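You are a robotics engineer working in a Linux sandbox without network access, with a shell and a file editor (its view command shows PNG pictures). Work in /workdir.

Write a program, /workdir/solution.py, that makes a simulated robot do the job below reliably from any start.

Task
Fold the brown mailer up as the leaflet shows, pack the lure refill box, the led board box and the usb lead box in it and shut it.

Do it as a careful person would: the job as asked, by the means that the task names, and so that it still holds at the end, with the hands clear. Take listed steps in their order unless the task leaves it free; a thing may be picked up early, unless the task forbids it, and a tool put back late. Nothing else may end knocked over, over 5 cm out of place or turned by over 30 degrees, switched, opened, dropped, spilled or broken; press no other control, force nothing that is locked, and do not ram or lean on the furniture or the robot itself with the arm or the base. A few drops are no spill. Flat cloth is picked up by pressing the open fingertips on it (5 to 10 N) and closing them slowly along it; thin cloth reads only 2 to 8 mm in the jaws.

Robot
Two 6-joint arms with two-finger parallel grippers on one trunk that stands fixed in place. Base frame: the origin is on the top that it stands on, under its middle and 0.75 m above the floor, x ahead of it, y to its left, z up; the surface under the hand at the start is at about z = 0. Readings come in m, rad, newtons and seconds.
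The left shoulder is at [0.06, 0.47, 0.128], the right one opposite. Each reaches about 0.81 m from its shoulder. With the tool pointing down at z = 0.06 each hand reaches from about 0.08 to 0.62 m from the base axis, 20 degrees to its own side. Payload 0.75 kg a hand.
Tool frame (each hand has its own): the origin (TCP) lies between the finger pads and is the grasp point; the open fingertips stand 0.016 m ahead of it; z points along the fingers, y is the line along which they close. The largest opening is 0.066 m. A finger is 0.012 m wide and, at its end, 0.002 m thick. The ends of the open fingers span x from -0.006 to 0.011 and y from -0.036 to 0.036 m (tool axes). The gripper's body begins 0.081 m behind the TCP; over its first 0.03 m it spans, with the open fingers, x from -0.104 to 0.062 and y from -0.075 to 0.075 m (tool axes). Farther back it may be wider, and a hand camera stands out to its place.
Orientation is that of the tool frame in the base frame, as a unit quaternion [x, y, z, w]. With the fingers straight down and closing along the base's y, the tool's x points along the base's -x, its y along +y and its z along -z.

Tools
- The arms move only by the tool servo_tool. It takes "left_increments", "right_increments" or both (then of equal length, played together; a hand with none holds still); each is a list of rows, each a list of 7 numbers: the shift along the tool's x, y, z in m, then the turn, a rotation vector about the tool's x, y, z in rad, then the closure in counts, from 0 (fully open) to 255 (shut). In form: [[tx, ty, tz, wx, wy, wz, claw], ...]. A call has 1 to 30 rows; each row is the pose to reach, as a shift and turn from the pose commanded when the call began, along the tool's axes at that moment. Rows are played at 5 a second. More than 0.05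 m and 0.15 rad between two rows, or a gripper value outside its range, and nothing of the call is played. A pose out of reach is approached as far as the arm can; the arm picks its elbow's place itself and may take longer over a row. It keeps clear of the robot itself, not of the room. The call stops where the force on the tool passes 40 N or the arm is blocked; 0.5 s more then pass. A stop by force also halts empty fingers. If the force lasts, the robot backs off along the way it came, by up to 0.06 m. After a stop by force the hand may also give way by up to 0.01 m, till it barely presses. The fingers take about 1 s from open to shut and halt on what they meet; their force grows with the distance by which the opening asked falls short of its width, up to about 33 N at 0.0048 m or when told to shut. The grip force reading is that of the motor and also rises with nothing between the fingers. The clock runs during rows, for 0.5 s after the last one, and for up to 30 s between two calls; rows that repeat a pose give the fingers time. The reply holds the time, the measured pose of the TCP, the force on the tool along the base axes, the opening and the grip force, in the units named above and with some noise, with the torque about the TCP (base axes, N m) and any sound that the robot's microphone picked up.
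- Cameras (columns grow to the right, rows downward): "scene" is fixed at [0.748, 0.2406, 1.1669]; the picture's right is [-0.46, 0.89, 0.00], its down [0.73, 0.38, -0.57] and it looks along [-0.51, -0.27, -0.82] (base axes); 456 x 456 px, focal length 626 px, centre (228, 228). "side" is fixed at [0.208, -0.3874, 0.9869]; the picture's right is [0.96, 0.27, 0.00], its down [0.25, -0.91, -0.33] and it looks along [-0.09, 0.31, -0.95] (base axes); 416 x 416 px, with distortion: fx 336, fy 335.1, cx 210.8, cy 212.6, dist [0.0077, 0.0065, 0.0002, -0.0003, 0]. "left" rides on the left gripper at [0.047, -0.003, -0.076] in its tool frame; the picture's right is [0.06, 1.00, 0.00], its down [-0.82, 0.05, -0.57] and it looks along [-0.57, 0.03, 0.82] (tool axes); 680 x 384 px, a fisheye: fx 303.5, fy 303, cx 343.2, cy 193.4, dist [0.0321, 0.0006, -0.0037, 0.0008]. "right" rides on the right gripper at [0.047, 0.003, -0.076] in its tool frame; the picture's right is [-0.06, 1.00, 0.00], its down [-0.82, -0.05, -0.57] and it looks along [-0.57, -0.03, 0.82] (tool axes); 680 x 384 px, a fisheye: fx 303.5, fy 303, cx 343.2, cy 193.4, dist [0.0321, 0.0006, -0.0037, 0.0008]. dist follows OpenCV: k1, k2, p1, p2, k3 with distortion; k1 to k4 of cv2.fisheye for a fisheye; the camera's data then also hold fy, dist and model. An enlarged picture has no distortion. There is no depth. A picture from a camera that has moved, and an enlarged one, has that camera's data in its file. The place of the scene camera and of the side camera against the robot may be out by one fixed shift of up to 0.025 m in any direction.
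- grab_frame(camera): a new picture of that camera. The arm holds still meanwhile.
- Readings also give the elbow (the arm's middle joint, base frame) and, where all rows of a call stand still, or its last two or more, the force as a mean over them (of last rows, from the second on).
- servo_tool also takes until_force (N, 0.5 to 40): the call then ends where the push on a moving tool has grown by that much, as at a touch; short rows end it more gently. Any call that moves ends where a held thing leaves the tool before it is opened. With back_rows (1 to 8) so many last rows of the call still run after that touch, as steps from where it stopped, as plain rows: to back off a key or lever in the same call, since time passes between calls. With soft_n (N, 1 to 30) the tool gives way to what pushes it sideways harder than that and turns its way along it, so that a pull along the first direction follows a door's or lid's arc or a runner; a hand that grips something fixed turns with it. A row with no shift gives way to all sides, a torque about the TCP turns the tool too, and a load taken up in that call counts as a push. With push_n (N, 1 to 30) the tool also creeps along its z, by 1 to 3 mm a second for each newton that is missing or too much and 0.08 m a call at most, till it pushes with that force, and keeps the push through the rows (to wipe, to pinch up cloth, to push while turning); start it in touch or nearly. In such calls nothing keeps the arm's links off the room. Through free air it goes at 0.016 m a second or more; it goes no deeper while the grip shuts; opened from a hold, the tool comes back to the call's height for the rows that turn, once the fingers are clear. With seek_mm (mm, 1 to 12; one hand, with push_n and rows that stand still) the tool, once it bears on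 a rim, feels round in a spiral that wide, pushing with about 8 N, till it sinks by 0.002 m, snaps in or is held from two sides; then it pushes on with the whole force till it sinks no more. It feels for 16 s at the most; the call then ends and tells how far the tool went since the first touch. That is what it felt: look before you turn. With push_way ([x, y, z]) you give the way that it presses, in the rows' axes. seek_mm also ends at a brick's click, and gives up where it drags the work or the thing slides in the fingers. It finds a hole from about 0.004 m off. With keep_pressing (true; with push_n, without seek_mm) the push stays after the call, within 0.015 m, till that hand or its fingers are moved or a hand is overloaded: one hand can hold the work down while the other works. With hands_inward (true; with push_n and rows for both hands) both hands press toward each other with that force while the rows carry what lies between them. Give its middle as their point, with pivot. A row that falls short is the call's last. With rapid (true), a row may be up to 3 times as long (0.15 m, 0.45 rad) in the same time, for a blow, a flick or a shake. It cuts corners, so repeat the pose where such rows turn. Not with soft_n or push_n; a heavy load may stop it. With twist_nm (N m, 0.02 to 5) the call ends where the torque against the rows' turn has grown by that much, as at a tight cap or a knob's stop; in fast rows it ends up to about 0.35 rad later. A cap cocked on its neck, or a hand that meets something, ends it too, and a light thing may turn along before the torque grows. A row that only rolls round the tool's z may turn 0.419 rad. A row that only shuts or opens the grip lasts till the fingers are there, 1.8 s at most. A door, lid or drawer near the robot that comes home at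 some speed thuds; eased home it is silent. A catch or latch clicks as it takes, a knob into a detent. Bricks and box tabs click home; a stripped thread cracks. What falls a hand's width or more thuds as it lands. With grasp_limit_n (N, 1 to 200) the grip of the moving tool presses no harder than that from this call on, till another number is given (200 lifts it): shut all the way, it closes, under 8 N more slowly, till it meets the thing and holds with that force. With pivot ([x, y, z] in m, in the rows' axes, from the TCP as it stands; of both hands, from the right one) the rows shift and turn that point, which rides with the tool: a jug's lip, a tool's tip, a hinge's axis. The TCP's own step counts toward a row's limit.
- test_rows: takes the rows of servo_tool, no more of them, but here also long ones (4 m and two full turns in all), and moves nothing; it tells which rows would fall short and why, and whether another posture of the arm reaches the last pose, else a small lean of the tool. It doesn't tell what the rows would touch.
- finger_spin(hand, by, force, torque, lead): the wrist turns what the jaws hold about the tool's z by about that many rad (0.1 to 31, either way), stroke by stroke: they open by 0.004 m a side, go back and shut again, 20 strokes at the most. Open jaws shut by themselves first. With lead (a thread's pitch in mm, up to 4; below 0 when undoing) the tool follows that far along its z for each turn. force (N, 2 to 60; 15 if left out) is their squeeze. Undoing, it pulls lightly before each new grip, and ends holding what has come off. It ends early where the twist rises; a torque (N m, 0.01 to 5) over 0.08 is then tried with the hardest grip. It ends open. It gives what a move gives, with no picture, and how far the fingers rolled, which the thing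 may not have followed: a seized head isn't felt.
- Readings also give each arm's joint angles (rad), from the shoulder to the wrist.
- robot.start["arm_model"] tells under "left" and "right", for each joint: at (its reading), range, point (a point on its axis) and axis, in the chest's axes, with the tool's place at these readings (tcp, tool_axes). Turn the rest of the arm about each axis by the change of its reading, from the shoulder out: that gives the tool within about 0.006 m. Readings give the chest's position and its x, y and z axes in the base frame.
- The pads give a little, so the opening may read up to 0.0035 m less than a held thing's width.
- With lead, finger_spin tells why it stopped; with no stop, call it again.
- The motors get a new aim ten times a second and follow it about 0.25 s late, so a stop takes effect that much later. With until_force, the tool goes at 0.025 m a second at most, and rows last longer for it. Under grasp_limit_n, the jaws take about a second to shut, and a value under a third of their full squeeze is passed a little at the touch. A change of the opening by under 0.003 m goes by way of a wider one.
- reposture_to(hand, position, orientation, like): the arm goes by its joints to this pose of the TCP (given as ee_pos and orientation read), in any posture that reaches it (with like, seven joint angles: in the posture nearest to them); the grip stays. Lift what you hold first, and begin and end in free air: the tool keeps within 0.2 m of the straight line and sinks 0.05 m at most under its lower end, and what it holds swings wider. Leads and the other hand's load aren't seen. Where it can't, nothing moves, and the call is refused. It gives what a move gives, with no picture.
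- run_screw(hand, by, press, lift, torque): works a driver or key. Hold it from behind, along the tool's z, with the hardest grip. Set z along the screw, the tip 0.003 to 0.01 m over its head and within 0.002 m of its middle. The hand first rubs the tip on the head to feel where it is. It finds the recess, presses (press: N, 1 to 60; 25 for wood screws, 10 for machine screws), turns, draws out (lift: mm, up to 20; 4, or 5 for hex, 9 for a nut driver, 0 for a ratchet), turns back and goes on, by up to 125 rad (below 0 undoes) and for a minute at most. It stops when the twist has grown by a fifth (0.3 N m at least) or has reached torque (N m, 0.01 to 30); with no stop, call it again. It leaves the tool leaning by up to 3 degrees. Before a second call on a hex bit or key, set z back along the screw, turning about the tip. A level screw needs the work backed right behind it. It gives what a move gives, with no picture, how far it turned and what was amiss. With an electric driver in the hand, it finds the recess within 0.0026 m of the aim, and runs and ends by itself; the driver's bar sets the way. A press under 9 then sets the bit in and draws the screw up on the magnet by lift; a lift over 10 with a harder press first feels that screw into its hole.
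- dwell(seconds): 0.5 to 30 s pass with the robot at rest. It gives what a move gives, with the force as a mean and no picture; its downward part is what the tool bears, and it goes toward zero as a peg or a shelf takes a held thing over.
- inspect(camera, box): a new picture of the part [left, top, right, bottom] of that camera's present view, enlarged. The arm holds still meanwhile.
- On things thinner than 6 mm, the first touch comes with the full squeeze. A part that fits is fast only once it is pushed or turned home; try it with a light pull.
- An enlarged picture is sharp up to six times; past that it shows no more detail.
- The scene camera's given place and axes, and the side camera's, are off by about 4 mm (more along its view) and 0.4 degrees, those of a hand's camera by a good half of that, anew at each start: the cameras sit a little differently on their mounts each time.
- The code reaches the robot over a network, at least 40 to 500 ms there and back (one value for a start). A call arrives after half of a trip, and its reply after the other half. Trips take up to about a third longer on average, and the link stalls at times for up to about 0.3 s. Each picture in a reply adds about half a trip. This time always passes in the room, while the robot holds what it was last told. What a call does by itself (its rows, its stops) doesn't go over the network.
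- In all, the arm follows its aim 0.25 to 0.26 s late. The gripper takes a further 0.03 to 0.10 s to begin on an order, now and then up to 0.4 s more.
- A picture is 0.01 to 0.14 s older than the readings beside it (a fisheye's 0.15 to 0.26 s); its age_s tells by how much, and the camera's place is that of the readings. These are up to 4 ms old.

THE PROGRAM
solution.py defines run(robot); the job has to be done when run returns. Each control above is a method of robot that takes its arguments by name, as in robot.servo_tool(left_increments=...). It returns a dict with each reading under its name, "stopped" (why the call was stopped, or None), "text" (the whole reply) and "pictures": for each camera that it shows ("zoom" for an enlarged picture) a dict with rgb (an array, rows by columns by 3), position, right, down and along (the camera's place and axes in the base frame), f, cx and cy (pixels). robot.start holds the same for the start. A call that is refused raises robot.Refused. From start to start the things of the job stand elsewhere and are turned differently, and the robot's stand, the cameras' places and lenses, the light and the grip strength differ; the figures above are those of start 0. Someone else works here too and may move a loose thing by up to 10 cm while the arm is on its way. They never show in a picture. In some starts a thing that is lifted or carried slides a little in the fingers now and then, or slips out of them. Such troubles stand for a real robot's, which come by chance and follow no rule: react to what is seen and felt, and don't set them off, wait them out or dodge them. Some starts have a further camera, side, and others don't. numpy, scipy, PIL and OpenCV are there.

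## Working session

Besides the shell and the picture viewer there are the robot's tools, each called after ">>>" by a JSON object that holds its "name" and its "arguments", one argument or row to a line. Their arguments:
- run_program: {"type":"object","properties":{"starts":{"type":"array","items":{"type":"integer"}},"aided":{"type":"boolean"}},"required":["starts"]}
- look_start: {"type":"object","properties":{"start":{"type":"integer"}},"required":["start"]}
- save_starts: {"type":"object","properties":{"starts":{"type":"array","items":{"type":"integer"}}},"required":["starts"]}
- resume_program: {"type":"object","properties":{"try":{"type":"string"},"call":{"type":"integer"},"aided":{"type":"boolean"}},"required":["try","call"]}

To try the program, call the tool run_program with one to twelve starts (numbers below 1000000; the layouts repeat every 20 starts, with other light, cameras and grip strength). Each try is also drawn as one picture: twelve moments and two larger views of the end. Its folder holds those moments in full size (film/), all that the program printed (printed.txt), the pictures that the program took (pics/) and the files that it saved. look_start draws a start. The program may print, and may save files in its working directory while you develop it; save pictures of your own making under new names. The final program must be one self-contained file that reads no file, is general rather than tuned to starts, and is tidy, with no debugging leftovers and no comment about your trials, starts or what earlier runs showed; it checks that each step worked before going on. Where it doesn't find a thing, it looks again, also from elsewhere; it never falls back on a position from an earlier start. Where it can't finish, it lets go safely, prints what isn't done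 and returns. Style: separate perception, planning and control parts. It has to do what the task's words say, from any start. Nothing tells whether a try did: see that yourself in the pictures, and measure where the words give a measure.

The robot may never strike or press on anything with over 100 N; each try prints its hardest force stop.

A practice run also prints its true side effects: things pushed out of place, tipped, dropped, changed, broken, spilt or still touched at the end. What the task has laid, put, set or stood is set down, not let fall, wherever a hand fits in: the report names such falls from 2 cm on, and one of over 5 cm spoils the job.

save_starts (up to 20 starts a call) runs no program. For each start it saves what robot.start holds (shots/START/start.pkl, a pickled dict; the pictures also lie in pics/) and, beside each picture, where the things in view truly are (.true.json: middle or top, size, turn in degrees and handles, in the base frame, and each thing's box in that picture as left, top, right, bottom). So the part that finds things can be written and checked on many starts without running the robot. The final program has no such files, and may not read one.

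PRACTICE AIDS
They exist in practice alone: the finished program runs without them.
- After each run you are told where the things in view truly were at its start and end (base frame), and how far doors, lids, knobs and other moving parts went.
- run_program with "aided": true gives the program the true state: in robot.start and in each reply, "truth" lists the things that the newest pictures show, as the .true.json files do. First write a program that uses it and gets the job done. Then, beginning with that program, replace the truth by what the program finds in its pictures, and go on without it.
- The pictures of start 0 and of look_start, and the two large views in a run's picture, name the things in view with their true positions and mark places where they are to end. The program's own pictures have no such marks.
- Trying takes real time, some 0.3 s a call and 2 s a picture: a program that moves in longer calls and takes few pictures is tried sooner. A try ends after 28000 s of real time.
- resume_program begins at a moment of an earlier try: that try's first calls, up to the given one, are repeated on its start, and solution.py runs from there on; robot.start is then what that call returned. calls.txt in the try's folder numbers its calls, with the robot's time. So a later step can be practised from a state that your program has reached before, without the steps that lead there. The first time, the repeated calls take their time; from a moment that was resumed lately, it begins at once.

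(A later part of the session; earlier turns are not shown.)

```bash
cd /workdir; cat src/c_*.py src/f_*.py
```

```text
# ======================================================================================
# The robot: kinematics and shape
# ======================================================================================

SHOULDERS = {"left": vec(60, 470, 128), "right": vec(60, -470, 128)}
OTHER = {"left": "right", "right": "left"}
UPPER_ARM, FOREARM, HAND, CROOK = 305.9, 300.0, 199.7, 0.1974
JOINT_LOW = vec(-2.2, -1.3, 0.38, -2.75, 0.22, -2.85)
JOINT_HIGH = vec(2.2, 1.17, 2.85, 2.75, 2.1, 2.85)
OPEN, TIP, TIP_X = 66.0, 16.0, 1.7
CAMERA_AT, CAMERA_LOOKS = vec(47, 0, -76), vec(-0.57, 0, 0.82)


def spin(axis, angles):
    """A stack of rotations about the y (1) or z (2) axis."""
    i, j = (axis + 1) % 3, (axis + 2) % 3
    R = np.zeros(np.shape(angles) + (3, 3))
    R[..., axis, axis] = 1
    R[..., i, i] = R[..., j, j] = np.cos(angles)
    R[..., j, i] = np.sin(angles)
    R[..., i, j] = -R[..., j, i]
    return R


def stack_poses(R, p):
    T = np.zeros(np.broadcast_shapes(R.shape[:-2], p.shape[:-1]) + (4, 4))
    T[..., :3, :3], T[..., :3, 3], T[..., 3, 3] = R, p, 1
    return T


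def links(q):
    """Tool pose, elbow, wrist and joint axes in the shoulder's frame, for any stack of joint angles."""
    q = np.moveaxis(np.asarray(q), -1, 0)
    waist = spin(2, q[0])
    elbow = UPPER_ARM * (waist @ spin(1, q[1] + CROOK))[..., 2]
    fore = waist @ spin(1, q[1] + q[2])
    wrist = elbow + FOREARM * fore[..., 2]
    rolled = fore @ spin(2, q[3])
    R = rolled @ spin(1, q[4]) @ spin(2, q[5])
    hinges = [waist[..., 2], waist[..., 1], waist[..., 1], fore[..., 2], rolled[..., 1], R[..., 2]]
    return stack_poses(R, wrist + HAND * R[..., 2]), elbow, wrist, hinges


def solve_joints(T):
    """Joint angles for tool poses in the shoulder's frame; too far a pose gives a straight elbow."""
    w = T[..., :3, 3] - HAND * T[..., :3, 2]
    out = np.hypot(w[..., 0], w[..., 1])
    bend = np.arccos(np.clip((out ** 2 + w[..., 2] ** 2 - UPPER_ARM ** 2 - FOREARM ** 2)
                             / (2 * UPPER_ARM * FOREARM), -1, 1))
    lean = np.arctan2(out, w[..., 2]) - np.arctan2(FOREARM * np.sin(bend), UPPER_ARM + FOREARM * np.cos(bend))
    waist = np.arctan2(w[..., 1], w[..., 0])
    Q = np.swapaxes(spin(2, waist) @ spin(1, lean + bend), -1, -2) @ T[..., :3, :3]
    return np.stack([waist, lean - CROOK, bend + CROOK, np.arctan2(Q[..., 1, 2], Q[..., 0, 2]),
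                     np.arccos(np.clip(Q[..., 2, 2], -1, 1)), np.arctan2(Q[..., 2, 1], -Q[..., 2, 0])], -1)


def joint_room(q):
    """How far the joint that is nearest to the end of its working range is from it."""
    return np.minimum(q - JOINT_LOW, JOINT_HIGH - q).min(-1)


class Chain:
    """One arm as it truly is: errors of the joints' zeros, of its base and of its camera's mount."""

    SPREAD = vec(.02, .015, .015, .08, .04, .05, 5, 5, 3, .007, .007, .002, 2.5, 2.5, 2.5, .005, .005, .005)

    def __init__(self, side, errors=np.zeros(18)):
        self.side, self.errors = side, errors
        self.zeros = errors[:6]
        self.nominal = pose(p=SHOULDERS[side])
        self.base = nudged(self.nominal, errors[6:12])

    def tool(self, q):
        return self.base @ links(q)[0]

    def joints(self, T):
        return solve_joints(inverse(self.base) @ T)

    def camera(self, read_q, read_pose):
        """The true pose of the hand's camera, from the joints and camera pose as they were read."""
        mount = inverse(self.nominal @ links(read_q)[0]) @ read_pose
        return self.tool(read_q + self.zeros) @ nudged(mount, self.errors[12:])

    def spheres(self, q):
        """Centres of the balls that cover upper arm and forearm; their radii are ARM_RADII."""
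        _, elbow, wrist, _ = links(q)
        shares = np.linspace(0.2, 1, 7)[:, None]
        elbow, wrist = elbow[..., None, :], wrist[..., None, :]
        return apply(self.base, np.concatenate([shares * elbow, elbow + shares * (wrist - elbow)], -2))


ARM_RADII = vec(55, 50, 45, 45, 55, 65, 65, 50, 45, 45, 45, 45, 45, 45)


class Frustum:
    """A convex piece of the hand between two rectangles (x from, x to, y from, y to, depth behind the tips)."""

    def __init__(self, near, far):
        ends = [[(x, y, TIP - s) for x, y in ((x0, y0), (x1, y0), (x1, y1), (x0, y1))] for x0, x1, y0, y1, s in (near, far)]
        a, b = np.array(ends, float)
        self.corners = np.vstack([a, b])
        flanks = np.cross(b - a, np.roll(a, -1, 0) - a)
        self.normals = np.vstack([unit(flanks), Z, -Z])
        self.offsets = np.sum(self.normals * np.vstack([a, a[0], b[0]]), 1)
        rims = np.vstack([a, (a + np.roll(a, -1, 0)) / 2]), np.vstack([b, (b + np.roll(b, -1, 0)) / 2])
        self.skin = np.vstack([rims[0] + share * (rims[1] - rims[0]) for share in (0, 0.5, 1)])


FINGERS = [Frustum(*[(x0, x1, *sorted((0, s * y)), depth) for x0, x1, y, depth in ends])
           for s in (-1, 1) for ends in (((-4.3, 7.7, 2.3, 0), (-28, 30, 25, 60)), ((-28, 30, 25, 60), (-26, 26, 36, 97)))]
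FINGER_SIDES = vec(-1, -1, 1, 1)
PALM = [Frustum((-24, 24, -75, 75, 95), (-28, 28, -60, 60, 140)),
        Frustum((-30, 30, -38, 38, 140), (-30, 30, -38, 38, 215)),
        Frustum((28, 64, -18, 18, 78), (20, 64, -18, 18, 125)),
        Frustum((-108, -55, -25, 25, 102), (-116, -28, -25, 25, 160))]
PIECES = FINGERS + PALM
PIECE_SLIDES = np.concatenate([FINGER_SIDES / 2, np.zeros(len(PALM))])[:, None] * Y
PIECE_NORMALS = np.array([piece.normals for piece in PIECES])
PIECE_OFFSETS = np.array([piece.offsets for piece in PIECES])
PIECE_CORNERS = np.array([piece.corners for piece in PIECES])
PIECE_SKINS = np.array([piece.skin for piece in PIECES])


POLE_LOW, POLE_HIGH, POLE_RADIUS, FOOT_RADIUS = vec(0, 0, 95), vec(-240, 0, 800), 20.0, 47.0
BASE_RADIUS, PLATE_RADIUS = 72.0, 108.0


def piece_offsets(opening):
    return PIECE_OFFSETS + opening * np.sum(PIECE_NORMALS * PIECE_SLIDES[:, None], -1)


def hand_skin(T, opening):
    """Points on the hand's surface, by piece, for any stack of tool poses."""
    local = PIECE_SKINS + np.asarray(opening)[..., None, None, None] * PIECE_SLIDES[:, None]
    return local @ np.swapaxes(T[..., None, :3, :3], -1, -2) + T[..., None, None, :3, 3]


def hand_lows(T, opening):
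    """The height of the lowest corner of each piece of the hand, for a row of tool poses."""
    return ((PIECE_CORNERS + opening * PIECE_SLIDES[:, None]) @ T[:, 2, :3].T).min(1).T + T[:, 2, 3:]


def hand_distances(T, opening, points):
    """For each piece of the hand and each point, about how far they are apart (negative inside)."""
    normals = PIECE_NORMALS @ T[:3, :3].T
    offsets = (piece_offsets(opening) + normals @ T[:3, 3]).astype(np.float32)
    heights = normals.reshape(-1, 3).astype(np.float32) @ points.T.astype(np.float32)
    return (heights.reshape(*offsets.shape, -1) - offsets[..., None]).max(1)


class Body:
    """An arm in a row of postures."""

    def __init__(self, chain, q, openings):
        self.tools, self.balls = chain.tool(q), chain.spheres(q)
        self.openings = np.broadcast_to(openings, len(q))
        self.skins = hand_skin(self.tools, self.openings).reshape(len(q), -1, 3)

    def gaps(self, other):
        """For each posture, the gap to the other arm in its only one."""
        skin, balls = other.skins[0], other.balls[0]
        gaps = np.minimum.reduce([
            (cdist(self.balls.reshape(-1, 3), balls) - ARM_RADII).min(1).reshape(self.balls.shape[:2]) - ARM_RADII,
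            cdist(self.balls.reshape(-1, 3), skin[::3]).min(1).reshape(self.balls.shape[:2]) - ARM_RADII]).min(1)
        coarse = self.skins[:, ::3]
        gaps = np.minimum(gaps, (cdist(coarse.reshape(-1, 3), balls) - ARM_RADII).reshape(len(gaps), -1).min(1))
        near = np.linalg.norm((self.tools - other.tools) @ vec(0, 0, -90, 1), axis=1) < 330
        for i in np.flatnonzero(near):
            gaps[i] = min(gaps[i], hand_distances(self.tools[i], self.openings[i], skin).min(),
                          hand_distances(other.tools[0], other.openings[0], self.skins[i]).min())
        return gaps


# ======================================================================================
# Control
# ======================================================================================

class Trouble(Exception):
    """A step did not go as it should."""


Row = namedtuple("Row", "q opening force squeeze", defaults=(NO_FORCE, 0.0))


class Servo:
    """One soft arm: turns wanted joint angles into commands that allow for sag, friction and a push."""

    FRICTION = vec(4, 14, 8.5, 4, 4.5, 4.5) * 1e-3
    STIFFNESS = vec(100, 265, 227, 30, 37, 20) * 1e3
    SAG = vec(0, 42, 28, 40, 30, 0) * 1e-6

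    def __init__(self, side, reading):
        self.side, self.chain = side, Chain(side)
        self.read(reading)
        self.command = pose(np.diag([-1.0, 1, -1]), self.read_pose[:3, 3])
        self.bias, self.slack, self.friction = np.zeros(6), np.zeros(6), self.FRICTION.copy()
        self.aim, self.grip, self.push, self.squeeze = self.read_q, OPEN, NO_FORCE, 0.0
        self.asked = OPEN

    def read(self, reading):
        side = self.side
        self.read_pose = pose(Rotation.from_quat(reading[side + "_orientation"]).as_matrix(),
                              1000 * np.array(reading[side + "_ee_pos"]))
        self.read_q = self.joints_for(self.read_pose)
        self.opening = 1000 * reading[side + "_opening"]
        self.force = np.array(reading.get(side + "_mean force", reading[side + "_force"]))

    def joints_for(self, read_pose):
        return solve_joints(inverse(self.chain.nominal) @ read_pose)

    @property
    def q(self):
        return self.read_q + self.chain.zeros

    @property
    def tool(self):
        return self.chain.tool(self.q)

    @property
    def wanted(self):
        """The true joint angles that the last row asked for."""
        return self.aim + self.chain.zeros

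    def droop(self, q, force=NO_FORCE):
        """How far the command must lead the joints to carry the hand and to push with this force."""
        T, elbow, wrist, hinges = links(q)
        origins = np.array([0 * elbow, 0 * elbow, elbow, wrist, wrist, wrist])
        weight = np.cross(hinges, apply(T, -120 * Z) - origins)[:, 2]
        return self.SAG * weight + self.bias + np.cross(hinges, apply(T, TIP * Z) - origins) @ force / self.STIFFNESS

    def commands(self, rows):
        """The rows with the pose to command for each; rows are repeated where one step would be too long."""
        out, before, last = [], self.aim if self.push.any() else self.read_q, self.command
        for row in rows:
            q = row.q - self.chain.zeros
            self.slack = np.clip(self.slack + (q - before) / 0.0015, -1, 1)
            T = self.chain.nominal @ links(q + self.droop(q, row.force) + self.friction * self.slack)[0]
            step = difference(last, T)
            count = int(max(np.linalg.norm(step[:3]) / 47, np.linalg.norm(step[3:]) / 0.143)) + 1
            out += [(row, nudged(last, step * (i + 1) / count)) for i in range(count)]
            before, last = q, T
        return out

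    def closure(self, row):
        """The gripper's count for a row. Small changes are left out, as the jaws would open to make them."""
        asked = float(np.clip(row.opening - row.squeeze, 0, OPEN))
        if abs(asked - self.asked) > 3.5 or asked in (0, OPEN):
            self.asked = asked
        return 255 * (1 - self.asked / OPEN)

    def lead(self):
        return wrap(self.joints_for(self.command) - self.read_q) - self.droop(self.read_q)

    def learn(self, q_before):
        """After a move through free air, bring sag and friction nearer to what the joints did."""
        miss = (self.lead() - self.friction * self.slack) * (np.abs(self.slack) > 0.99)
        miss = np.clip(miss, -0.01, 0.01) * (np.abs(self.read_q - q_before) > 0.002)
        self.bias += 0.35 * miss
        self.friction = np.clip(self.friction + 0.2 * miss * self.slack, 0.5 * self.FRICTION, 1.6 * self.FRICTION)
        self.take_up_slack()

    def take_up_slack(self):
        self.slack = np.clip(self.lead() / self.friction, -1, 1)


class Driver:
    """Plays paths on the robot and keeps its latest readings."""

    def __init__(self, robot):
        self.robot = robot
        self.arms = {side: Servo(side, robot.start) for side in SHOULDERS}
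        self.heard = ""

    def note(self, reply):
        for arm in self.arms.values():
            arm.read(reply)
        return reply

    def play(self, side, rows, free=False, **options):
        """Play the rows; tells whether the arm got through all of them."""
        arm = self.arms[side]
        commands = arm.commands(rows)
        for part in np.array_split(np.arange(len(commands)), -(-len(commands) // 30)):
            (chunk, poses), q_before = zip(*(commands[i] for i in part)), arm.read_q
            steps = [inverse(arm.command) @ T for T in poses]
            increments = [[*(T[:3, 3] / 1000).tolist(), *rotvec(T).tolist(), arm.closure(row)] for T, row in zip(steps, chunk)]
            reply = self.note(self.robot.servo_tool(**{side + "_increments": increments}, **options))
            self.heard += reply["text"]
            arm.command, arm.aim = poses[-1], chunk[-1].q - arm.chain.zeros
            arm.grip, arm.push, arm.squeeze = chunk[-1][1:]
            if reply["stopped"] or "out of reach" in reply["text"]:
                for halted in self.arms.values() if reply["stopped"] else [arm]:
                    halted.command, halted.aim, halted.push = halted.read_pose, halted.read_q, NO_FORCE
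                    halted.take_up_slack()
                return False
        if free:
            arm.learn(q_before)
        return True

    def swing(self, side, waypoints, opening, squeeze=0.0):
        """Move through free air, straight in joint space from waypoint to waypoint."""
        arm = self.arms[side]
        path = joint_path([arm.wanted, *waypoints], 40, 0.13)
        return self.play(side, [Row(q, opening, NO_FORCE, squeeze) for q in path[1:]], free=True)

    def follow(self, side, keys, stride=12.0, hold=0, **options):
        """Move the tool in straight lines through the keys."""
        arm = self.arms[side]
        keys = dense([Key(arm.chain.tool(arm.wanted), arm.grip, arm.push, arm.squeeze), *keys], stride, 0.1)[1:]
        rows = [Row(arm.chain.joints(key.tool), *key[1:]) for key in keys]
        return self.play(side, rows + rows[-1:] * hold, **options)
```

```bash
cd /workdir; cat src/e_planning.py src/e_tslides.py src/e_umoves.py
```

```text
# ======================================================================================
# Planning
# ======================================================================================

NO_FORCE = np.zeros(3)
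Key = namedtuple("Key", "tool opening force squeeze", defaults=(NO_FORCE, 0.0))


def dense(keys, stride, swivel):
    """The keys with more put between them, so that no step shifts or turns the tool by more than given."""
    out = [keys[0]]
    for a, b in zip(keys, keys[1:]):
        step = difference(a.tool, b.tool)
        count = int(np.ceil(max(np.linalg.norm(step[:3]) / stride, np.linalg.norm(step[3:]) / swivel,
                                np.linalg.norm(b.force - a.force) / 5, abs(b.opening - a.opening) / 9, 1e-3)))
        for share in np.arange(1, count + 1) / count:
            out.append(Key(nudged(a.tool, share * step), *(u + share * (v - u) for u, v in zip(a[1:], b[1:]))))
    return out


def joint_path(waypoints, stride, swivel):
    """Joint angles along straight lines in joint space, spaced by the tool's shift and turn."""
    out = [waypoints[0]]
    for a, b in zip(waypoints, waypoints[1:]):
        shares = np.linspace(0, 1, 41)
        T = links(a + shares[:, None] * (b - a))[0]
        shift = np.linalg.norm(np.diff(T[:, :3, 3], axis=0), axis=1)
        angle = np.arccos(np.clip((np.sum(T[1:, :3, :3] * T[:-1, :3, :3], (1, 2)) - 1) / 2, -1, 1))
        length = np.cumsum([0, *np.maximum(np.maximum(shift / stride, angle / swivel), np.abs(b - a).max() / 40 / 0.15)])
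        count = max(1, int(np.ceil(length[-1])))
        out += [a + share * (b - a) for share in np.interp(np.arange(1, count + 1) / count * length[-1], length, shares)]
    return np.array(out)


def make_card_points(spacing=7.0):
    """Points that cover the blank, and the panel of each."""
    grid = np.stack(np.meshgrid(np.arange(-224, 225, spacing), np.arange(-119, 286, spacing)), -1).reshape(-1, 2)
    points, panels = [EDGES.point], [EDGES.panel]
    for index, panel in enumerate(PANELS.values()):
        inside = np.vstack([grid[panel.beyond(grid) < -2], panel.outline])
        points.append(np.column_stack([inside, np.full(len(inside), CARD / 2)]))
        panels.append(np.full(len(inside), index))
    return np.vstack(points), np.concatenate(panels)


CARD_POINTS, CARD_PANELS = make_card_points()


def card_points(frames):
    T = np.array([frames[name] for name in NAMES])[CARD_PANELS]
    return np.einsum("nij,nj->ni", T[:, :3, :3], CARD_POINTS) + T[:, :3, 3]


def box_gap(points, half):
    excess = np.abs(points) - half
    return np.linalg.norm(np.maximum(excess, 0), axis=-1) + np.minimum(excess.max(-1), 0)


def post_gap(points, centre, radius, height):
    return np.maximum(np.linalg.norm(points[..., :2] - centre[:2], axis=-1) - radius, points[..., 2] - height)


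class Room:
    """The things that stay where they are. Gaps are measured from any stack of points."""

    CELL, CORNER, CELLS = 6.0, vec(-300, -620, 3), (190, 207, 60)

    def __init__(self, blank, board, leaflet, hands):
        """The table is only trusted under the hands' first places and a little beyond what stands on it."""
        self.board, self.leaflet = board, leaflet
        corners = vec((-1, -1, 0), (-1, 1, 0), (1, 1, 0), (1, -1, 0)) / 2
        feet = [apply(blank, EDGES.point), apply(board, corners * BOARD_SIZE), apply(leaflet, corners * LEAFLET_SIZE),
                0.93 * np.array(hands), *(shoulder + corners * 2 * BASE_RADIUS for shoulder in SHOULDERS.values())]
        self.table = Polygon(np.vstack(feet)[:, :2])
        self.table.offsets += 40

    @staticmethod
    def pole_gap(points):
        way = unit(POLE_HIGH - POLE_LOW)
        offset = points - POLE_LOW
        shaft = np.linalg.norm(offset - np.maximum(offset @ way, 0)[..., None] * way, axis=-1) - POLE_RADIUS
        return np.minimum(shaft, post_gap(points, POLE_LOW, FOOT_RADIUS, POLE_LOW[2]))

    @staticmethod
    def base_gap(points):
        points = np.concatenate([points[..., :1], np.abs(points[..., 1:2]), points[..., 2:]], -1)
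        shoulder = SHOULDERS["left"]
        return np.minimum.reduce([post_gap(points, shoulder, BASE_RADIUS, 170), post_gap(points, shoulder, PLATE_RADIUS, 25),
                                  box_gap(points - (shoulder * vec(1, 1, 0) - 135 * X), vec(75, 55, 75))])

    def things_gap(self, points):
        local = apply(inverse(self.board), points)
        board = np.minimum(box_gap(local, BOARD_SIZE * vec(0.5, 0.5, 1)), box_gap(local, vec(52, 128, 30)))
        local = apply(inverse(self.leaflet), points)
        slope = (local + LEAFLET_SIZE[1] / 2 * Y) @ unit(vec(0, -LEAFLET_SIZE[2], LEAFLET_RUN))
        return np.minimum(board, np.maximum(box_gap(local, LEAFLET_SIZE * vec(0.5, 0.5, 1)), slope) - 10)

    def gap(self, points):
        """The robot keeps some distance from itself, which counts as part of it."""
        return np.minimum(np.minimum(self.pole_gap(points), self.base_gap(points)) - 15, self.things_gap(points))

    def fields(self):
        """The gap on a grid, for a hand and for card. Card that lies flat passes under the robot's feet."""
        points = np.moveaxis(np.indices(self.CELLS, np.float32), 0, -1) * self.CELL + self.CORNER
        pole, base, things = (np.array([gap(layer) for layer in points], np.float32)
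                              for gap in (self.pole_gap, self.base_gap, self.things_gap))
        for_hand = np.minimum(np.minimum(pole, base) - 15, things)
        pole[:, :, 0], base[:, :, 0] = np.inf, base[:, :, 0] + 45
        return {"hand": for_hand, "card": np.minimum(np.minimum(pole, base), things)}

    def coarse_gap(self, points, of="hand"):
        cells = np.moveaxis((points - self.CORNER) / self.CELL + 0.5, -1, 0).astype(int)
        return self.fields[of].ravel()[np.ravel_multi_index(cells, self.CELLS, mode="clip")]

    def card_gap(self, places, points):
        """For a stack of places: how far these points of the mailer are from the fixed things."""
        points = points[np.unique(np.round(points / 22), axis=0, return_index=True)[1]]
        return np.concatenate([self.coarse_gap(points @ np.swapaxes(part[:, :3, :3], 1, 2) + part[:, None, :3, 3], "card").min(1)
                               for part in np.array_split(places, len(places) // 1000 + 1)])

    def support(self, places, spots):
        """For a stack of places: how far these spots of the mailer's plane lie within the table's rim."""
        xy = spots @ np.swapaxes(places[:, :2, :2], 1, 2) + places[:, None, :2, 3]
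        return -self.table.beyond(xy).max(1)

    def arm_gap(self, chain, q, opening, coarse=False):
        """For a stack of postures: how far hand and arm are from the fixed things."""
        skin, balls = hand_skin(chain.tool(q), opening), chain.spheres(q)
        arm = np.minimum(np.minimum(self.pole_gap(balls) - 15, self.things_gap(balls)), balls[..., 2]) - ARM_RADII
        return np.minimum((self.coarse_gap if coarse else self.gap)(skin).min((-1, -2)), arm.min(-1))


class Surroundings:
    """All that one arm has to keep clear of while it travels: room, table, card and the other arm."""

    def __init__(self, chain, room, card, other):
        self.chain, self.room, self.card, self.other = chain, room, card, other

    def gaps(self, path, opening):
        body = Body(self.chain, path, opening)
        gaps = np.minimum.reduce([self.room.arm_gap(self.chain, path, opening), body.skins[..., 2].min(1), body.gaps(self.other) - 15])
        for i, (T, balls) in enumerate(zip(body.tools, body.balls) if len(self.card) else ()):
            gaps[i] = min(gaps[i], hand_distances(T, opening, self.card).min(),
                          (cdist(self.card[::5], balls[6:]) - ARM_RADII[6:]).min())
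        return gaps

    def passable(self, waypoints, opening, ends, clearance):
        """Whether the way keeps so far clear; near its ends it may be as tight as they are."""
        for stride in (70, 20):
            path = joint_path(waypoints, stride, stride / 200)
            travel = np.cumsum([0, *np.linalg.norm(np.diff(self.chain.tool(path)[:, :3, 3], axis=0), axis=1)])
            needed = np.minimum(ends[0] + clearance / 170 * travel, ends[1] + clearance / 170 * (travel[-1] - travel)) - 3
            if np.any(self.gaps(path, opening) < np.minimum(needed, clearance)):
                return False
        return True

    def route(self, start, goal, opening, clearance):
        """Waypoints in joint space from start to goal, or None."""
        ends = self.gaps(np.array([start, goal]), opening)
        rng = np.random.default_rng(0)

        def drawn_off(q, up, back):
            T = self.chain.tool(q)
            return np.clip(self.chain.joints(nudged(T, vec(*(up * Z - back * T[:3, 2]), 0, 0, 0))), JOINT_LOW, JOINT_HIGH)

        def ways_out(q):
            tucked = q - vec(0, 0.45, -0.3, 0, 0, 0)
            return [[], [drawn_off(q, 60, 0)], [drawn_off(q, 30, 60)], [drawn_off(q, 150, 0)], [drawn_off(q, 90, 90)],
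                    [drawn_off(q, 40, 30), np.clip(tucked, JOINT_LOW, JOINT_HIGH)]]

        options = [a + b[::-1] for a in ways_out(start) for b in ways_out(goal)]
        for _ in range(90):
            high = (start + goal) / 2 + rng.normal(0, [0.5, 0.2, 0.3, 0.4, 0.3, 0.5]) - vec(0, 0.6, 0, 0, 0, 0)
            a, b = (ways_out(q)[rng.integers(6)] for q in (start, goal))
            options.append(a + [np.clip(high, JOINT_LOW, JOINT_HIGH)] + b[::-1])
        options = [[start, *vias, goal] for vias in options]
        for waypoints in sorted(options, key=lambda w: np.abs(np.diff(w, axis=0) * vec(2, 2, 2, 1, 1, 0.6)).max(1).sum()):
            if self.passable(waypoints, opening, ends, clearance):
                return waypoints[1:]
        return None


def viewpoints(chain, target, distances, tilts, count, rng):
    """Postures in which the hand's camera looks at the target."""
    azimuth, roll = rng.uniform(-np.pi, np.pi, (2, count))
    tilt = rad(rng.uniform(*tilts, count))
    camera = spin(2, azimuth) @ spin(1, np.pi - tilt) @ spin(2, roll)
    R = camera @ turn(Y * np.arctan2(-CAMERA_LOOKS[0], CAMERA_LOOKS[2]) * 0.75)
    eye = target - rng.uniform(*distances, (count, 1)) * camera[..., 2]
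    q = chain.joints(stack_poses(R, eye - R @ CAMERA_AT))
    return q[joint_room(q) > 0.05]


class Slides:
    """All places to which the mailer can be slid by its front wall, on a grid through where it stands."""

    STRIDE, TURNS, REGRIP = 20.0, 36, 400.0

    def __init__(self, shape, place, chains, room):
        self.chains, self.room = chains, room
        xs, ys = (np.arange(low, high, self.STRIDE) + (at - low) % self.STRIDE
                  for at, low, high in zip(place[:2, 3], (0, -330), (480, 330)))
        x, y, yaw = np.meshgrid(xs, ys, heading(place) + np.arange(self.TURNS) * 2 * np.pi / self.TURNS, indexing="ij")
        self.places = stack_poses(spin(2, yaw), np.stack([x, y, 0 * x], -1)).reshape(-1, 4, 4)
        start = np.abs(self.places - place).sum((1, 2)).argmin()
        gaps = room.card_gap(self.places, card_points(shape.frames))
        support = room.support(self.places, PANELS["floor"].outline)
        free = np.flatnonzero((gaps >= min(gaps[start] - 3, 12)) & (support >= min(support[start] - 3, 0)))
        self.strokes = pinches(shape, "front", (-40, 40), [shape], [], (-30, 0, 30))
        self.grips = list(itertools.product(chains, filter(self.strokes.sound, range(len(self.strokes.ways)))))
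        nodes = np.full((len(self.grips) + 1, x.size), -1)
        nodes[-1, free] = 0
        for layer, (side, index) in zip(nodes, self.grips):
            q = chains[side].joints(self.places[free] @ self.strokes.tools[index, [0, 2], None])
            able = np.flatnonzero(joint_room(q).min(0) > 0.04)
            layer[free[able[room.arm_gap(chains[side], q[1, able], 30.0, coarse=True) > 10]]] = 0
        self.layers, self.cells = np.nonzero(nodes == 0)
        nodes[self.layers, self.cells] = np.arange(len(self.cells))
        self.resting = nodes[-1]
        graph = self.graph(nodes.reshape(-1, *x.shape), 1 + 2 * ramp(gaps, 35, 10))
        self.lengths, self.before = csgraph.dijkstra(graph, directed=False, indices=self.resting[start], return_predecessors=True)

    def graph(self, nodes, tightness):
        """Edges between neighbouring places under one grip, and from each grip to the mailer at rest."""
        held, edges = nodes[:-1], []
        for step in list(itertools.product((-1, 0, 1), repeat=3))[14:]:
            padded = np.pad(held, ((0, 0), (1, 1), (1, 1), (0, 0)), constant_values=-1)
            edges.append((np.roll(padded, step, (1, 2, 3))[:, 1:-1, 1:-1], self.STRIDE * np.linalg.norm(step)))
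        costs = vec(*(self.REGRIP / 2 + 100 * self.strokes.costs[index] for _, index in self.grips))[:, None, None, None]
        edges.append((np.broadcast_to(nodes[-1], held.shape), costs))
        a, b, weights = [], [], []
        for neighbours, cost in edges:
            linked = (held >= 0) & (neighbours >= 0)
            a.append(held[linked])
            b.append(neighbours[linked])
            weights.append(np.broadcast_to(cost, held.shape)[linked] * tightness[self.cells[a[-1]]])
        return sparse.csr_matrix((np.concatenate(weights), (np.concatenate(a), np.concatenate(b))), (len(self.cells),) * 2)

    def toward(self, step, limit):
        """The first grip and its row of places on the way to where the step costs less than the limit, or None."""
        cells = np.flatnonzero(self.resting >= 0)
        cells = cells[np.isfinite(self.lengths[self.resting[cells]]) & (self.lengths[self.resting[cells]] > 0)]
        cells = cells[step.room_left(self.room, self.places[cells]) > 12]
        cells = np.random.default_rng(0).permutation(cells)[:3000]
        if not len(cells):
            return None
        efforts = self.lengths[self.resting[cells]] / 900
        hopes = step.promise(self.chains, self.places[cells]) + efforts
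        found = []
        for _ in range(40):
            i = hopes.argmin()
            if not np.isfinite(hopes[i]) or len(found) == 4:
                break
            place = self.places[cells[i]]
            plan = step.choose(self.chains, self.room, place, margin=6)
            if plan and plan.cost < limit:
                found.append((plan.cost + efforts[i], cells[i]))
            apart = np.linalg.norm((self.places[cells] - place)[:, :2] @ np.diag([140, 0, 0, 1.0]), axis=(1, 2))
            hopes = np.where(apart < 40, np.inf, hopes + 0.5 * ramp(apart, 130, 40) * (plan is None))
        if not found:
            return None
        way = [self.resting[min(found)[1]]]
        while self.before[way[-1]] >= 0:
            way.append(self.before[way[-1]])
        way = list(itertools.takewhile(lambda node: self.layers[node] < len(self.grips), way[-2::-1]))
        (side, index), places = self.grips[self.layers[way[0]]], self.places[self.cells[way]]
        return Choice(0, side, self.strokes, index, self.chains[side].joints(places[0] @ self.strokes.tools[index])), places


# ---- What is to be done next, by the leaflet's order ----

SIDES = (-1, 1)
EARS = [(ear, s) for ear in ("back ear", "front ear") for s in SIDES]
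Move = namedtuple("Move", "name crease step")


def side_holds(shape, push):
    """Holds on the flat side walls, far enough back to keep the floor from tipping over its front edge."""
    return presses(shape, (-158, -145, -115, 115, 145, 158), (0, 24, 46), push, (0, 24, 36, 48))


def lifting(shape, tries, name):
    """Raise a panel from the table with one hand. The fingers keep off the front's notch and the inner walls' tabs."""
    places = (-62, -30, 30, 62) if name == "front" else (-35, 0, 35) if name == "tuck" else (0,)
    lean = 45 if shape.degrees(name) > 32 else 52
    return Step(scissors(shape, name, places, lean, shift=(0, 0, -1.3, 1.3)[tries % 4] * (shape.degrees(name) < 10)))


def overfolding_front(shape, tries):
    return Step(cracks(shape, "front", (-45, 0, 45), min(148 + 4 * tries, 158)))


def lifting_lid(shape, tries):
    """Lead the lid up by its tuck flap; a light pull keeps it straight, so that the back wall's crease gives."""
    tuck, top = max(shape.degrees("tuck"), 44), 100
    way = [shape.but({"back": back, "lid": lid, "tuck": flap})
           for back, lid, flap in ((0, 0, tuck), (15, 6, tuck - 5), (35, 10, tuck - 20), (55, 12, 10), (78, 13, 5), (top, 14, 0))]
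    back = [shape.but({"back": back, "lid": 4, "tuck": flap}) for back, flap in ((80, 10), (settled(top), 15))]
    way = way[:1] + [led for led in way[1:] if led.degrees("back") > shape.degrees("back")]
    way[0] = way[0].but({"back": shape.degrees("back"), "lid": shape.degrees("lid")})
    return Step(pinches(shape, "tuck", (0, -40, 40), way, back, pull=2), side_holds(shape, 20))


def overfolding_back(shape, tries):
    return Step(pushes(shape, "back", min(147 + 2 * tries, 151), "lid", 22, (-58, 58), (44, 58, 72), wait=10), side_holds(shape, 16))


def folding_ear(shape, tries, name):
    """Push an ear well in; the side wall does the rest as it rises. A back ear has to be reached round the lid's wing."""
    ear, s = name
    if ear == "front ear":
        strokes = pushes(shape, name, min(135 + 8 * tries, 155), name, 38, [s * (BACK_Y + 24)], (12, 26, 40, 54))
    else:
        strokes = pushes(shape, name, min(125 + 6 * tries, 137), name, 44, [-s * (BACK_Y + 39)], (36, 43, 50, 58))
    return Step(strokes, presses(shape, -s * vec(0, 60, 120), (-25, 25), 18))


def rolling(shape, tries, s):
    return Step(rolls(shape, s), presses(shape, -s * vec(38, 48, 56), (-22, -8, 8, 22), 20, (0, 8, 16, 26)))


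def is_rolled(shape, s):
    return shape.degrees(("outer", s)) > 80 and shape.degrees(("top", s)) + shape.degrees(("inner", s)) > 165


def wall_moves(shape, tries):
    """The moves of which one is due for the walls to stand; none when they do. tries counts the moves by name."""
    def short(crease, name, degrees, leeway=1.5):
        return shape.degrees(crease) < degrees - leeway * tries[name, crease]

    def move(name, crease, step, *more):
        return Move((name, crease), crease, lambda shape: step(shape, tries[name, crease], *more))

    if all(shape.degrees(ear) < 45 for ear in EARS):
        if short("front", "lift", 58):
            return [move("lift", "front", lifting, "front")]
        if short("front", "overfold", 83):
            return [move("overfold", "front", overfolding_front)]
        ends = [("inner", -1), ("inner", 1)] + ["tuck"] * (shape.degrees("back") < 15)
        if moves := [move("lift", end, lifting, end) for end in ends if short(end, "lift", 29 if end == "tuck" else 18, 0.4)]:
            return moves
        if short("back", "lift", 42):
            return [move("lift", "back", lifting_lid)]
        if short("back", "overfold", 83):
            return [move("overfold", "back", overfolding_back)]
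    open_sides = [s for s in SIDES if not is_rolled(shape, s)]
    loose = [ear for ear in EARS if ear[1] in open_sides and short(ear, "fold", 62)]
    if loose:
        return [move("fold", ear, folding_ear, ear) for ear in loose if ear[0] == "back ear" or ("back ear", ear[1]) not in loose]
    return [move("roll", ("inner", s), rolling, s) for s in open_sides]
```

```bash
cd /workdir; cat src/e_strokes.py
```

```text
# ---- Strokes: what a hand does to the mailer, laid out in the mailer's own frame ----

class Shape:
    """The mailer folded in some way, in its own frame."""

    def __init__(self, folds):
        self.folds = folds
        self.frames = Mailer(np.eye(4), folds).frames()

    def degrees(self, name):
        return float(np.degrees(self.folds[name]))

    def but(self, changes):
        """The same with some creases at other angles, given in degrees."""
        return Shape({**self.folds, **{name: rad(angle) for name, angle in changes.items()}})

    def toward(self, changes, count):
        """The shapes on the way from this one to those changes."""
        return [self.but({name: (1 - share) * self.degrees(name) + share * angle for name, angle in changes.items()})
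                for share in np.linspace(0, 1, count)]

    def at(self, name, reach, along, depth=0.0):
        """Points given from a panel's hinge: toward its end, along the hinge, and off its middle plane (inward)."""
        panel = PANELS[name]
        return apply(self.frames[name], panel.hinge + scaled(reach, panel.outward) + scaled(along, panel.axis) + scaled(depth, Z))

    def way(self, name, direction):
        return self.frames[name][:3, :3] @ direction

    def cloud(self):
        """Points on the card and their panels; of what lies flat only a few, sunk out of the fingertips' way."""
        points = card_points(self.frames)
        raised = points[:, 2] > 6
        return (np.vstack([points[raised], points[~raised][::40] - 9 * Z]),
                np.append(CARD_PANELS[raised], CARD_PANELS[~raised][::40]))

    def behind(self, name, R, reach, along, opening=0.0, finger=0, gap=0.0):
        """Where a fingertip is when the finger just touches the panel's outer face there, with its end or flank."""
        normal, spot = self.way(name, Z), self.at(name, reach, along, -CARD / 2)
        rim = apply(self.frames[name], EDGES.point[EDGES.panel == NAMES.index(name)] - CARD / 2 * Z)
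        local = ((rim - spot[..., None, :]) @ R + finger_end(opening, finger)[..., None, :]).astype(np.float32)
        depth = tip_extent(R, normal)
        for normals, offsets in list(zip(PIECE_NORMALS, piece_offsets(opening)))[:len(FINGERS):2]:
            slope = (normal @ R @ normals.T).astype(np.float32).T[..., None] + 1e-9
            passes = (offsets.astype(np.float32)[:, None, None] - np.moveaxis(local @ normals.T.astype(np.float32), -1, 0)) / slope
            enters, leaves = np.where(slope < 0, passes, -np.inf).max(0), np.where(slope > 0, passes, np.inf).min(0)
            depth = np.maximum(depth, np.where(enters < leaves, leaves, 0).max(-1))
        return spot - scaled(depth + gap, normal)


Phase = namedtuple("Phase", "leg shape opening force squeeze touching")


class Strokes:
    """Many ways to do one thing: the phases are common to all, the tool's poses differ."""

    MARGINS = vec(*[2] * len(FINGERS), *[8] * len(PALM))

    def __init__(self, touches, ways, costs, grip=200, wait=0):
        """grip limits the jaws' force; wait is how many seconds the crease is held at its farthest."""
        self.touches, self.ways, self.costs = np.array([name in touches for name in NAMES]), ways, costs
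        self.grip, self.wait = grip, wait
        self.phases, self.poses, self.verdicts = [], [], {}

    def add(self, leg, shape, R, point, opening, finger=0, force=NO_FORCE, squeeze=0.0, touching=True):
        """A phase with the end of one finger's pad (finger -1 or 1, 0 for between both) at the point."""
        self.poses.append(stack_poses(R, point - (R @ finger_end(opening, finger)[..., None])[..., 0]))
        self.phases.append(Phase(leg, shape, opening, force, squeeze, touching))

    def tools(self):
        return np.stack(self.poses, 1)

    def openings(self):
        return vec(*(phase.opening for phase in self.phases))

    def above_table(self):
        lows = np.min([hand_lows(tools, phase.opening) for tools, phase in zip(self.poses, self.phases)], 0)
        return (lows[:, :len(FINGERS)].min(1) > -2.5) & (lows[:, len(FINGERS):].min(1) > 8)

    def clears(self, index, cloud=None):
        """Whether the hand keeps off all card but what its fingers are to touch."""
        for tool, phase in list(zip(self.tools[index], self.phases))[::-1]:
            points, panels = cloud or phase.shape.cloud
            gaps = hand_distances(tool, phase.opening, points)
            if phase.touching:
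                gaps[:len(FINGERS), self.touches[panels]] = np.inf
            if (gaps.min(1) < self.MARGINS).any():
                return False
        return True

    def sound(self, index):
        if index not in self.verdicts:
            self.verdicts[index] = self.above_table[index] and self.clears(index)
        return self.verdicts[index]

    def swept(self, count=None):
        """The card in all shapes that it takes during the first so many phases."""
        clouds = [shape.cloud for shape in {id(phase.shape): phase.shape for phase in self.phases[:count]}.values()]
        points, panels = (np.concatenate(part) for part in zip(*clouds))
        kept = np.unique(np.round(points / 7) @ vec(1, 1e3, 1e6), return_index=True)[1]
        return points[kept], panels[kept]

    def shape_after(self, leg):
        return [phase.shape for phase in self.phases if phase.leg == leg][-1]

    def keys(self, index, place, *legs):
        return [Key(place @ tool, phase.opening, place[:3, :3] @ phase.force, phase.squeeze)
                for tool, phase in zip(self.tools[index], self.phases) if phase.leg in legs]


def combinations(**options):
    """All combinations of the options, as a record array."""
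    return np.rec.fromarrays([grid.ravel() for grid in np.meshgrid(*options.values())], names=list(options))


def finger_end(opening, finger):
    return vec(TIP_X, 0, TIP) + scaled(finger * opening / 2, Y)


def leaning(outward, out, aside, flip):
    """Tools that close along `outward` and lean that way by `out` and along the crease by `aside` degrees."""
    out, aside = rad(out), rad(aside)
    up = scaled(np.cos(aside), np.cos(out) * Z + np.sin(out) * outward) + scaled(np.sin(aside), np.cross(outward, Z))
    closing = scaled(flip, np.cos(out) * outward - np.sin(out) * Z)
    return np.stack([np.cross(up, closing), closing, -up], -1)


def pointing(azimuth, lean, roll):
    """Tools whose hand leans toward the azimuth; all in degrees."""
    return spin(2, rad(azimuth)) @ spin(1, rad(lean)) @ spin(2, rad(roll)) @ np.diag([-1.0, 1, -1])


def tip_extent(R, direction):
    """How far the shut fingers' end stands out from its middle in a direction."""
    return np.abs(direction @ R) @ vec(6, 2.3, 0)


def settled(degrees):
    """About where a crease comes to rest after being folded so far."""
    return max(0.62 * degrees - 8, 0)


def stand_on(strokes, shape, name, R, seat, opening, press):
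    """The phases in which the inner fingertip comes down at seat mm from a crease, the other beyond the panel's end."""
    panel, ways = PANELS[name], strokes.ways
    anvil = panel.hinge + scaled(ways.along, panel.axis) + seat * panel.outward + scaled(CARD / 2 + 6 * np.abs(np.sin(rad(ways.aside))), Z)
    strokes.add("hover", shape, R, anvil + (14 + panel.length * np.sin(shape.folds[name])) * Z, opening, -ways.flip)
    strokes.add("near", shape, R, anvil + 4 * Z, opening, -ways.flip)
    strokes.add("set", shape, R, anvil, opening, -ways.flip, press / 5)
    strokes.add("set", shape, R, anvil, opening, -ways.flip, press)
    return anvil


def scissors(shape, name, places, lean, shift=0.0):
    """One fingertip stands on a flat panel's crease while the other grips its end; then the hand rolls over.

    A panel that already stands steeply slides up the finger as the jaws shut, till it is pinched.
    """
    panel, start = PANELS[name], shape.degrees(name)
    flat, steep = start < 10, start > 32
    seat, press = max(panel.length * np.cos(rad(start)) - 59.5, -0.8) + shift, -(20 if flat else 15) * Z
    leads, leans = np.linspace(start, 90 if steep else start, 4), np.linspace(0, lean, 4)
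    after = shape.but({name: settled(leads[-1] + lean - 12 * steep)})

    def span(lead):
        return max(panel.length * (np.cos(rad(lead)) - 0.15 * np.sin(rad(lead))) - seat, 2)

    ways = combinations(along=places, aside=(-32, -16, 0, 16, 32), flip=(-1, 1))
    strokes = Strokes([name, panel.parent], ways, np.abs(ways.aside) / 40, grip=25 if steep else 11 if flat else 16)
    R, inner = leaning(panel.outward, 2.8 * flat, ways.aside, ways.flip), -ways.flip
    anvil = stand_on(strokes, shape, name, R, seat, min(span(start) + 22, 65), press)
    strokes.add("grip", shape, R, anvil, span(start), inner, press, 12)
    for lead, angle in list(zip(leads, leans))[1:]:
        roll, turned = about(panel.hinge, panel.axis, rad(angle)), shape.but({name: lead + angle})
        point = apply(roll, anvil) if seat > 0 else anvil
        strokes.add("fold", turned, roll[:3, :3] @ R, point, span(lead), inner, press, 12)
    R = roll[:3, :3] @ R
    strokes.add("open", turned, R, point, OPEN, inner, press)
    strokes.add("leave", after, R, point + 3 * Z, OPEN, inner)
    strokes.add("leave", after, R, point + 10 * Z - (50 if steep else 25) * R[..., 2], OPEN, inner)
    return strokes


def cracks(shape, name, places, angle):
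    """Like a nutcracker: one fingertip stands well inside a raised wall, the other presses the wall down toward it."""
    panel, start, press, lean = PANELS[name], shape.degrees(name), -20 * Z, 32
    inside = min(58 - panel.length * np.cos(rad(start)), 44)
    ways = combinations(along=places, aside=(-32, -16, 0, 16, 32), flip=(-1, 1))
    strokes = Strokes([name, panel.parent], ways, np.abs(ways.aside) / 40, wait=10)
    after = shape.but({name: settled(angle) + 2})

    def span(wall, hand):
        wall, between = rad(wall), rad(wall - hand)
        at_tip = (inside * np.sin(wall) + CARD / 2) / np.sin(between)
        at_end = inside * np.cos(rad(hand)) + panel.length * (np.cos(between) - 0.14 * np.sin(between))
        return min(max(at_tip, at_end), 65)

    def add(leg, shape, hand, opening, **more):
        strokes.add(leg, shape, leaning(panel.outward, -hand, ways.aside, ways.flip), anvil, opening, -ways.flip, **more)

    anvil = stand_on(strokes, shape, name, leaning(panel.outward, 0, ways.aside, ways.flip), -inside, 65, press)
    for wall, hand in ((max(start, 85), lean / 2), (100, lean), (125, lean), (angle, lean)):
        add("fold", shape.but({name: wall}), hand, span(wall, hand), force=press, squeeze=3.0 * (wall > 100))
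    add("open", after, lean, 65, force=press)
    add("leave", after, 10, 65, force=press / 4)
    anvil = anvil + 75 * Z
    add("leave", after, 10, 65)
    return strokes


def pinches(shape, name, places, way, back, asides=range(-45, 46, 15), pull=0.0):
    """Pinch a panel's end and lead it through a row of shapes, and then through those in which it springs back."""
    panel = PANELS[name]
    reach, wide = panel.length - 20, 26.0
    ways = combinations(along=places, aside=asides, flip=(-1, 1))
    strokes = Strokes([name], ways, np.abs(ways.aside) / 60)
    held = leaning(panel.outward, 90, ways.aside, ways.flip)
    R, spot = way[0].way(name, held), shape.at(name, reach, ways.along)
    strokes.add("hover", shape, R, spot - scaled(18 + 26 / np.cos(rad(ways.aside)), R[..., 2]), wide, touching=False)
    strokes.add("near", shape, R, spot, wide)
    for leg, shapes in (("grip", way[:1]), ("fold", way[1:]), ("back", back)):
        for led in shapes:
            R, spot = led.way(name, held), led.at(name, reach, ways.along)
            strokes.add(leg, led, R, spot, CARD, force=pull * (leg == "fold") * led.way(panel.parent, panel.outward), squeeze=9)
    strokes.add("open", led, R, spot, wide + 10)
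    strokes.add("leave", led, R, spot - 45 * R[..., 2], wide + 10)
    return strokes


def pushes(shape, crease, angle, name, reach, places, leans, wait=0):
    """Fold a crease to an angle by pushing on the named panel from behind with the shut fingers."""
    start, hinge = shape.degrees(crease), shape.way(crease, PANELS[crease].axis)
    way, after = shape.toward({crease: angle}, 7), shape.but({crease: max(settled(angle), start)})
    ways = combinations(azimuth=range(0, 360, 15), lean=leans, roll=range(0, 360, 45), follow=(0, 0.25, 0.5), along=places)

    def turned(pushed):
        follow = Rotation.from_rotvec(scaled(ways.follow * rad(pushed.degrees(crease) - start), hinge)).as_matrix()
        return follow @ pointing(ways.azimuth, ways.lean, ways.roll)

    fingers = [turned(pushed)[..., 2] for pushed in way]
    facing = np.array([z @ pushed.way(name, Z) for z, pushed in zip(fingers, way)])
    apt = (facing.min(0) > -0.3) & (np.max(fingers, 0)[:, 2] < -0.2)
    ways, facing = ways[apt], facing[:, apt]
    strokes = Strokes([name], ways, ways.lean / 200 + ways.follow / 4 + 0.5 * ramp(facing[[0, -1]], 0.3, -0.3).sum(0), wait=wait)

    def add(leg, pushed, gap=0.0, back=0.0):
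        R = turned(pushed)
        strokes.add(leg, pushed, R, pushed.behind(name, R, reach, ways.along, gap=gap) - back * R[..., 2], 0, touching=not gap)

    add("hover", shape, 9, 35)
    add("near", shape, 9)
    for pushed in way[1:]:
        add("fold", pushed)
    for pushed in way[-2::-1]:
        if pushed.folds[crease] > after.folds[crease]:
            add("back", pushed)
    add("back", after, 12)
    add("leave", after, 14, 35)
    return strokes


def rolls(shape, s):
    """Raise a side wall and roll its inner wall in: one finger pushes the inner wall round, the other backs the outer."""
    outer, top, inner, ears = ("outer", s), ("top", s), ("inner", s), [("front ear", s), ("back ear", s)]
    start, bent = shape.degrees(outer), shape.degrees(top) + shape.degrees(inner)
    ways = combinations(along=(-24, -12, 0, 12, 24), aside=(-30, -20, -10, 0, 10, 20, 30), flip=(-1, 1))
    strokes = Strokes([outer, top, inner, *ears], ways, np.abs(ways.aside) / 50 + np.abs(ways.along) / 100)

    def add(leg, raised, rolled, lean, reach, opening=None, gap=0.0, back=0.0):
        share = np.interp(rolled, (bent, 180), (shape.degrees(top) / max(bent, 1), 0.5))
        now = shape.but({outer: raised, top: share * rolled, inner: (1 - share) * rolled, **dict.fromkeys(ears if raised > 80 else (), 90)})
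        R = leaning(s * X, lean, ways.aside, ways.flip)
        tip, outward = now.behind(inner, R, reach, ways.along, gap=gap), now.way(inner, s * X)
        tip += scaled(np.maximum(tip_extent(R, Z) + 3 - tip[:, 2], 0) / max(outward[2], 0.3), outward)
        if opening is None:
            opening = min((OUTER_X + 2.5 - np.median(s * tip[:, 0])) / np.cos(rad(lean)), OPEN)
        strokes.add(leg, now, R, tip - back * R[..., 2], opening, -ways.flip, touching=not gap)
        return now, R

    first = np.interp(start + bent, (35, 70), (49, 38))
    add("hover", start, bent, 45, first, 0, gap=4, back=30)
    add("near", start, bent, 45, first, 0, gap=4)
    for raised, give, opening in zip(np.linspace(start, 90, 6)[1:], (12, 18, 20, 20, 22), (0, 0, 15, 40, 60)):
        add("fold", raised, bent + give, 48 - raised / 12, 37, opening)
    add("fold", 90, min(bent + 44, 95), 33, 39)
    add("fold", 90, 104, 26, 40)
    add("finish", 90, 125, 16, 40)
    add("finish", 90, 145, 6, 42)
    done, R = add("finish", 90, 165, 0, 44)
    done = done.but({top: 90, inner: 90})
    middle = done.at(outer, 21, ways.along, (TOP_X - INNER_X) / -2)
    strokes.add("finish", done, R, middle, 10, squeeze=10)
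    strokes.add("open", done, R, middle, 30)
    strokes.add("leave", done, R, middle + 60 * Z, 30)
    return strokes


def presses(shape, xs, ys, push=16.0, leans=(0, 16, 32, 46)):
    """Hold the mailer by pressing the shut fingers on card that lies flat."""
    ways = combinations(x=xs, y=ys, azimuth=range(0, 360, 30), lean=leans, roll=range(0, 360, 45))
    ways = ways[(ways.lean > 0) | (ways.azimuth == 0)]
    strokes = Strokes([], ways, ways.lean / 80)
    R = pointing(ways.azimuth, ways.lean, ways.roll)
    tip = np.column_stack([ways.x, ways.y, CARD + tip_extent(R, Z)])
    strokes.add("hover", shape, R, tip + 12 * Z - 25 * R[..., 2], 0)
    strokes.add("near", shape, R, tip + 5 * Z, 0)
    strokes.add("set", shape, R, tip, 0, force=-push / 5 * Z)
    strokes.add("set", shape, R, tip, 0, force=-push * Z)
    return strokes


# ---- Which arm plays which stroke, and where the mailer has to stand for it ----

class Choice(namedtuple("Choice", "cost side strokes index joints")):
    def keys(self, place, *legs):
        return self.strokes.keys(self.index, place, *legs)


Plan = namedtuple("Plan", "cost work hold")


def comfort(q):
    """The cost of playing each row of postures; infinite where the arm cannot."""
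    room = joint_room(q).min(-1)
    smooth = np.abs(np.diff(q, axis=-2)).max((-1, -2), initial=0) < 1.3
    return np.where((room > 0) & smooth, 2 * ramp(room, 0.45, 0) ** 2 + ramp(q[..., 4].min(-1), 0.8, 0.2), np.inf)


class Step:
    """The strokes that would do one step, and the holds of which the other hand has to take one."""

    def __init__(self, strokes, holds=None):
        self.strokes, self.holds = strokes, holds
        self.held = len(list(itertools.takewhile(lambda phase: phase.leg != "finish", strokes.phases)))
        self.swept = strokes.swept()
        first = strokes.phases[0].shape.frames
        moves = [any(np.abs(phase.shape.frames[name] - first[name]).max() > 0.01 for phase in strokes.phases) for name in NAMES]
        self.moving = self.swept[0][np.array(moves)[self.swept[1]] & (self.swept[0][:, 2] > 0)]
        self.hold_clears = functools.cache(lambda index: holds.above_table[index] and holds.clears(index, self.swept))

    @staticmethod
    def playable(strokes, chain, place):
        indices = np.flatnonzero(strokes.above_table)
        q = chain.joints(place @ strokes.tools[indices])
        costs = comfort(q) + strokes.costs[indices]
        for i in np.argsort(costs)[:np.isfinite(costs).sum()]:
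            yield Choice(costs[i], chain.side, strokes, indices[i], q[i])

    def room_left(self, room, places):
        """How far the moving card stays from the fixed things, and the fingertips from the table's rim."""
        tips = self.strokes.tools[0] @ vec(0, 0, TIP, 1)
        spots = np.vstack([PANELS["floor"].outline, tips[tips[:, 2] < 12, :2]])
        return np.minimum(room.card_gap(places, self.moving), room.support(places, spots) + 20)

    def choose(self, chains, room, place, margin=0):
        """The best stroke and arm for it with the mailer at this place, and a hold that keeps out of its way."""
        def free(choice):
            return room.arm_gap(chains[choice.side], choice.joints, choice.strokes.openings, coarse=True).min() > 10 + margin

        if self.room_left(room, place[None])[0] < -3:
            return None
        options = heapq.merge(*(self.playable(self.strokes, chain, place) for chain in chains.values()), key=lambda c: c.cost)
        grips, best = {}, None
        for work in itertools.islice((c for c in options if self.strokes.sound(c.index) and free(c)), 10):
            if self.holds is None:
                return Plan(work.cost, work, None)
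            if best and work.cost > best.work.cost + 0.3:
                break
            other = OTHER[work.side]
            if other not in grips:
                grips[other] = (c for c in self.playable(self.holds, chains[other], place) if self.hold_clears(c.index) and free(c))
            grips[other], holds = itertools.tee(grips[other])
            body = Body(chains[work.side], work.joints[:self.held], self.strokes.openings[:self.held])
            for hold in itertools.islice(holds, 120):
                if best and work.cost + hold.cost > best.cost:
                    break
                if body.gaps(Body(chains[other], hold.joints[-1:], self.holds.openings[-1:])).min() > 26 + margin:
                    best = Plan(work.cost + hold.cost, work, hold)
        return best

    def promise(self, chains, places):
        """For many places at once, about what the step would cost there if only the arms' reach counted."""
        def least(strokes, good, phases):
            if strokes is None:
                return dict.fromkeys(chains, 0)
            order = np.random.default_rng(0).permutation(np.flatnonzero(strokes.above_table))
            picked = list(itertools.islice(filter(good, order), 30))
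            tools = strokes.tools[picked][:, phases]
            return {side: np.concatenate([
                (comfort(chain.joints(part[:, None, None] @ tools)[..., None, :]).max(-1) + strokes.costs[picked]).min(-1, initial=np.inf)
                for part in np.array_split(places, len(places) // 200 + 1)]) for side, chain in chains.items()}

        last = max(i for i, phase in enumerate(self.strokes.phases) if phase.leg in ("fold", "finish", "set"))
        works, holds = least(self.strokes, self.strokes.sound, [1, (1 + last) // 2, last]), least(self.holds, self.hold_clears, [-1])
        return np.minimum(*(works[side] + holds[OTHER[side]] for side in chains))
```

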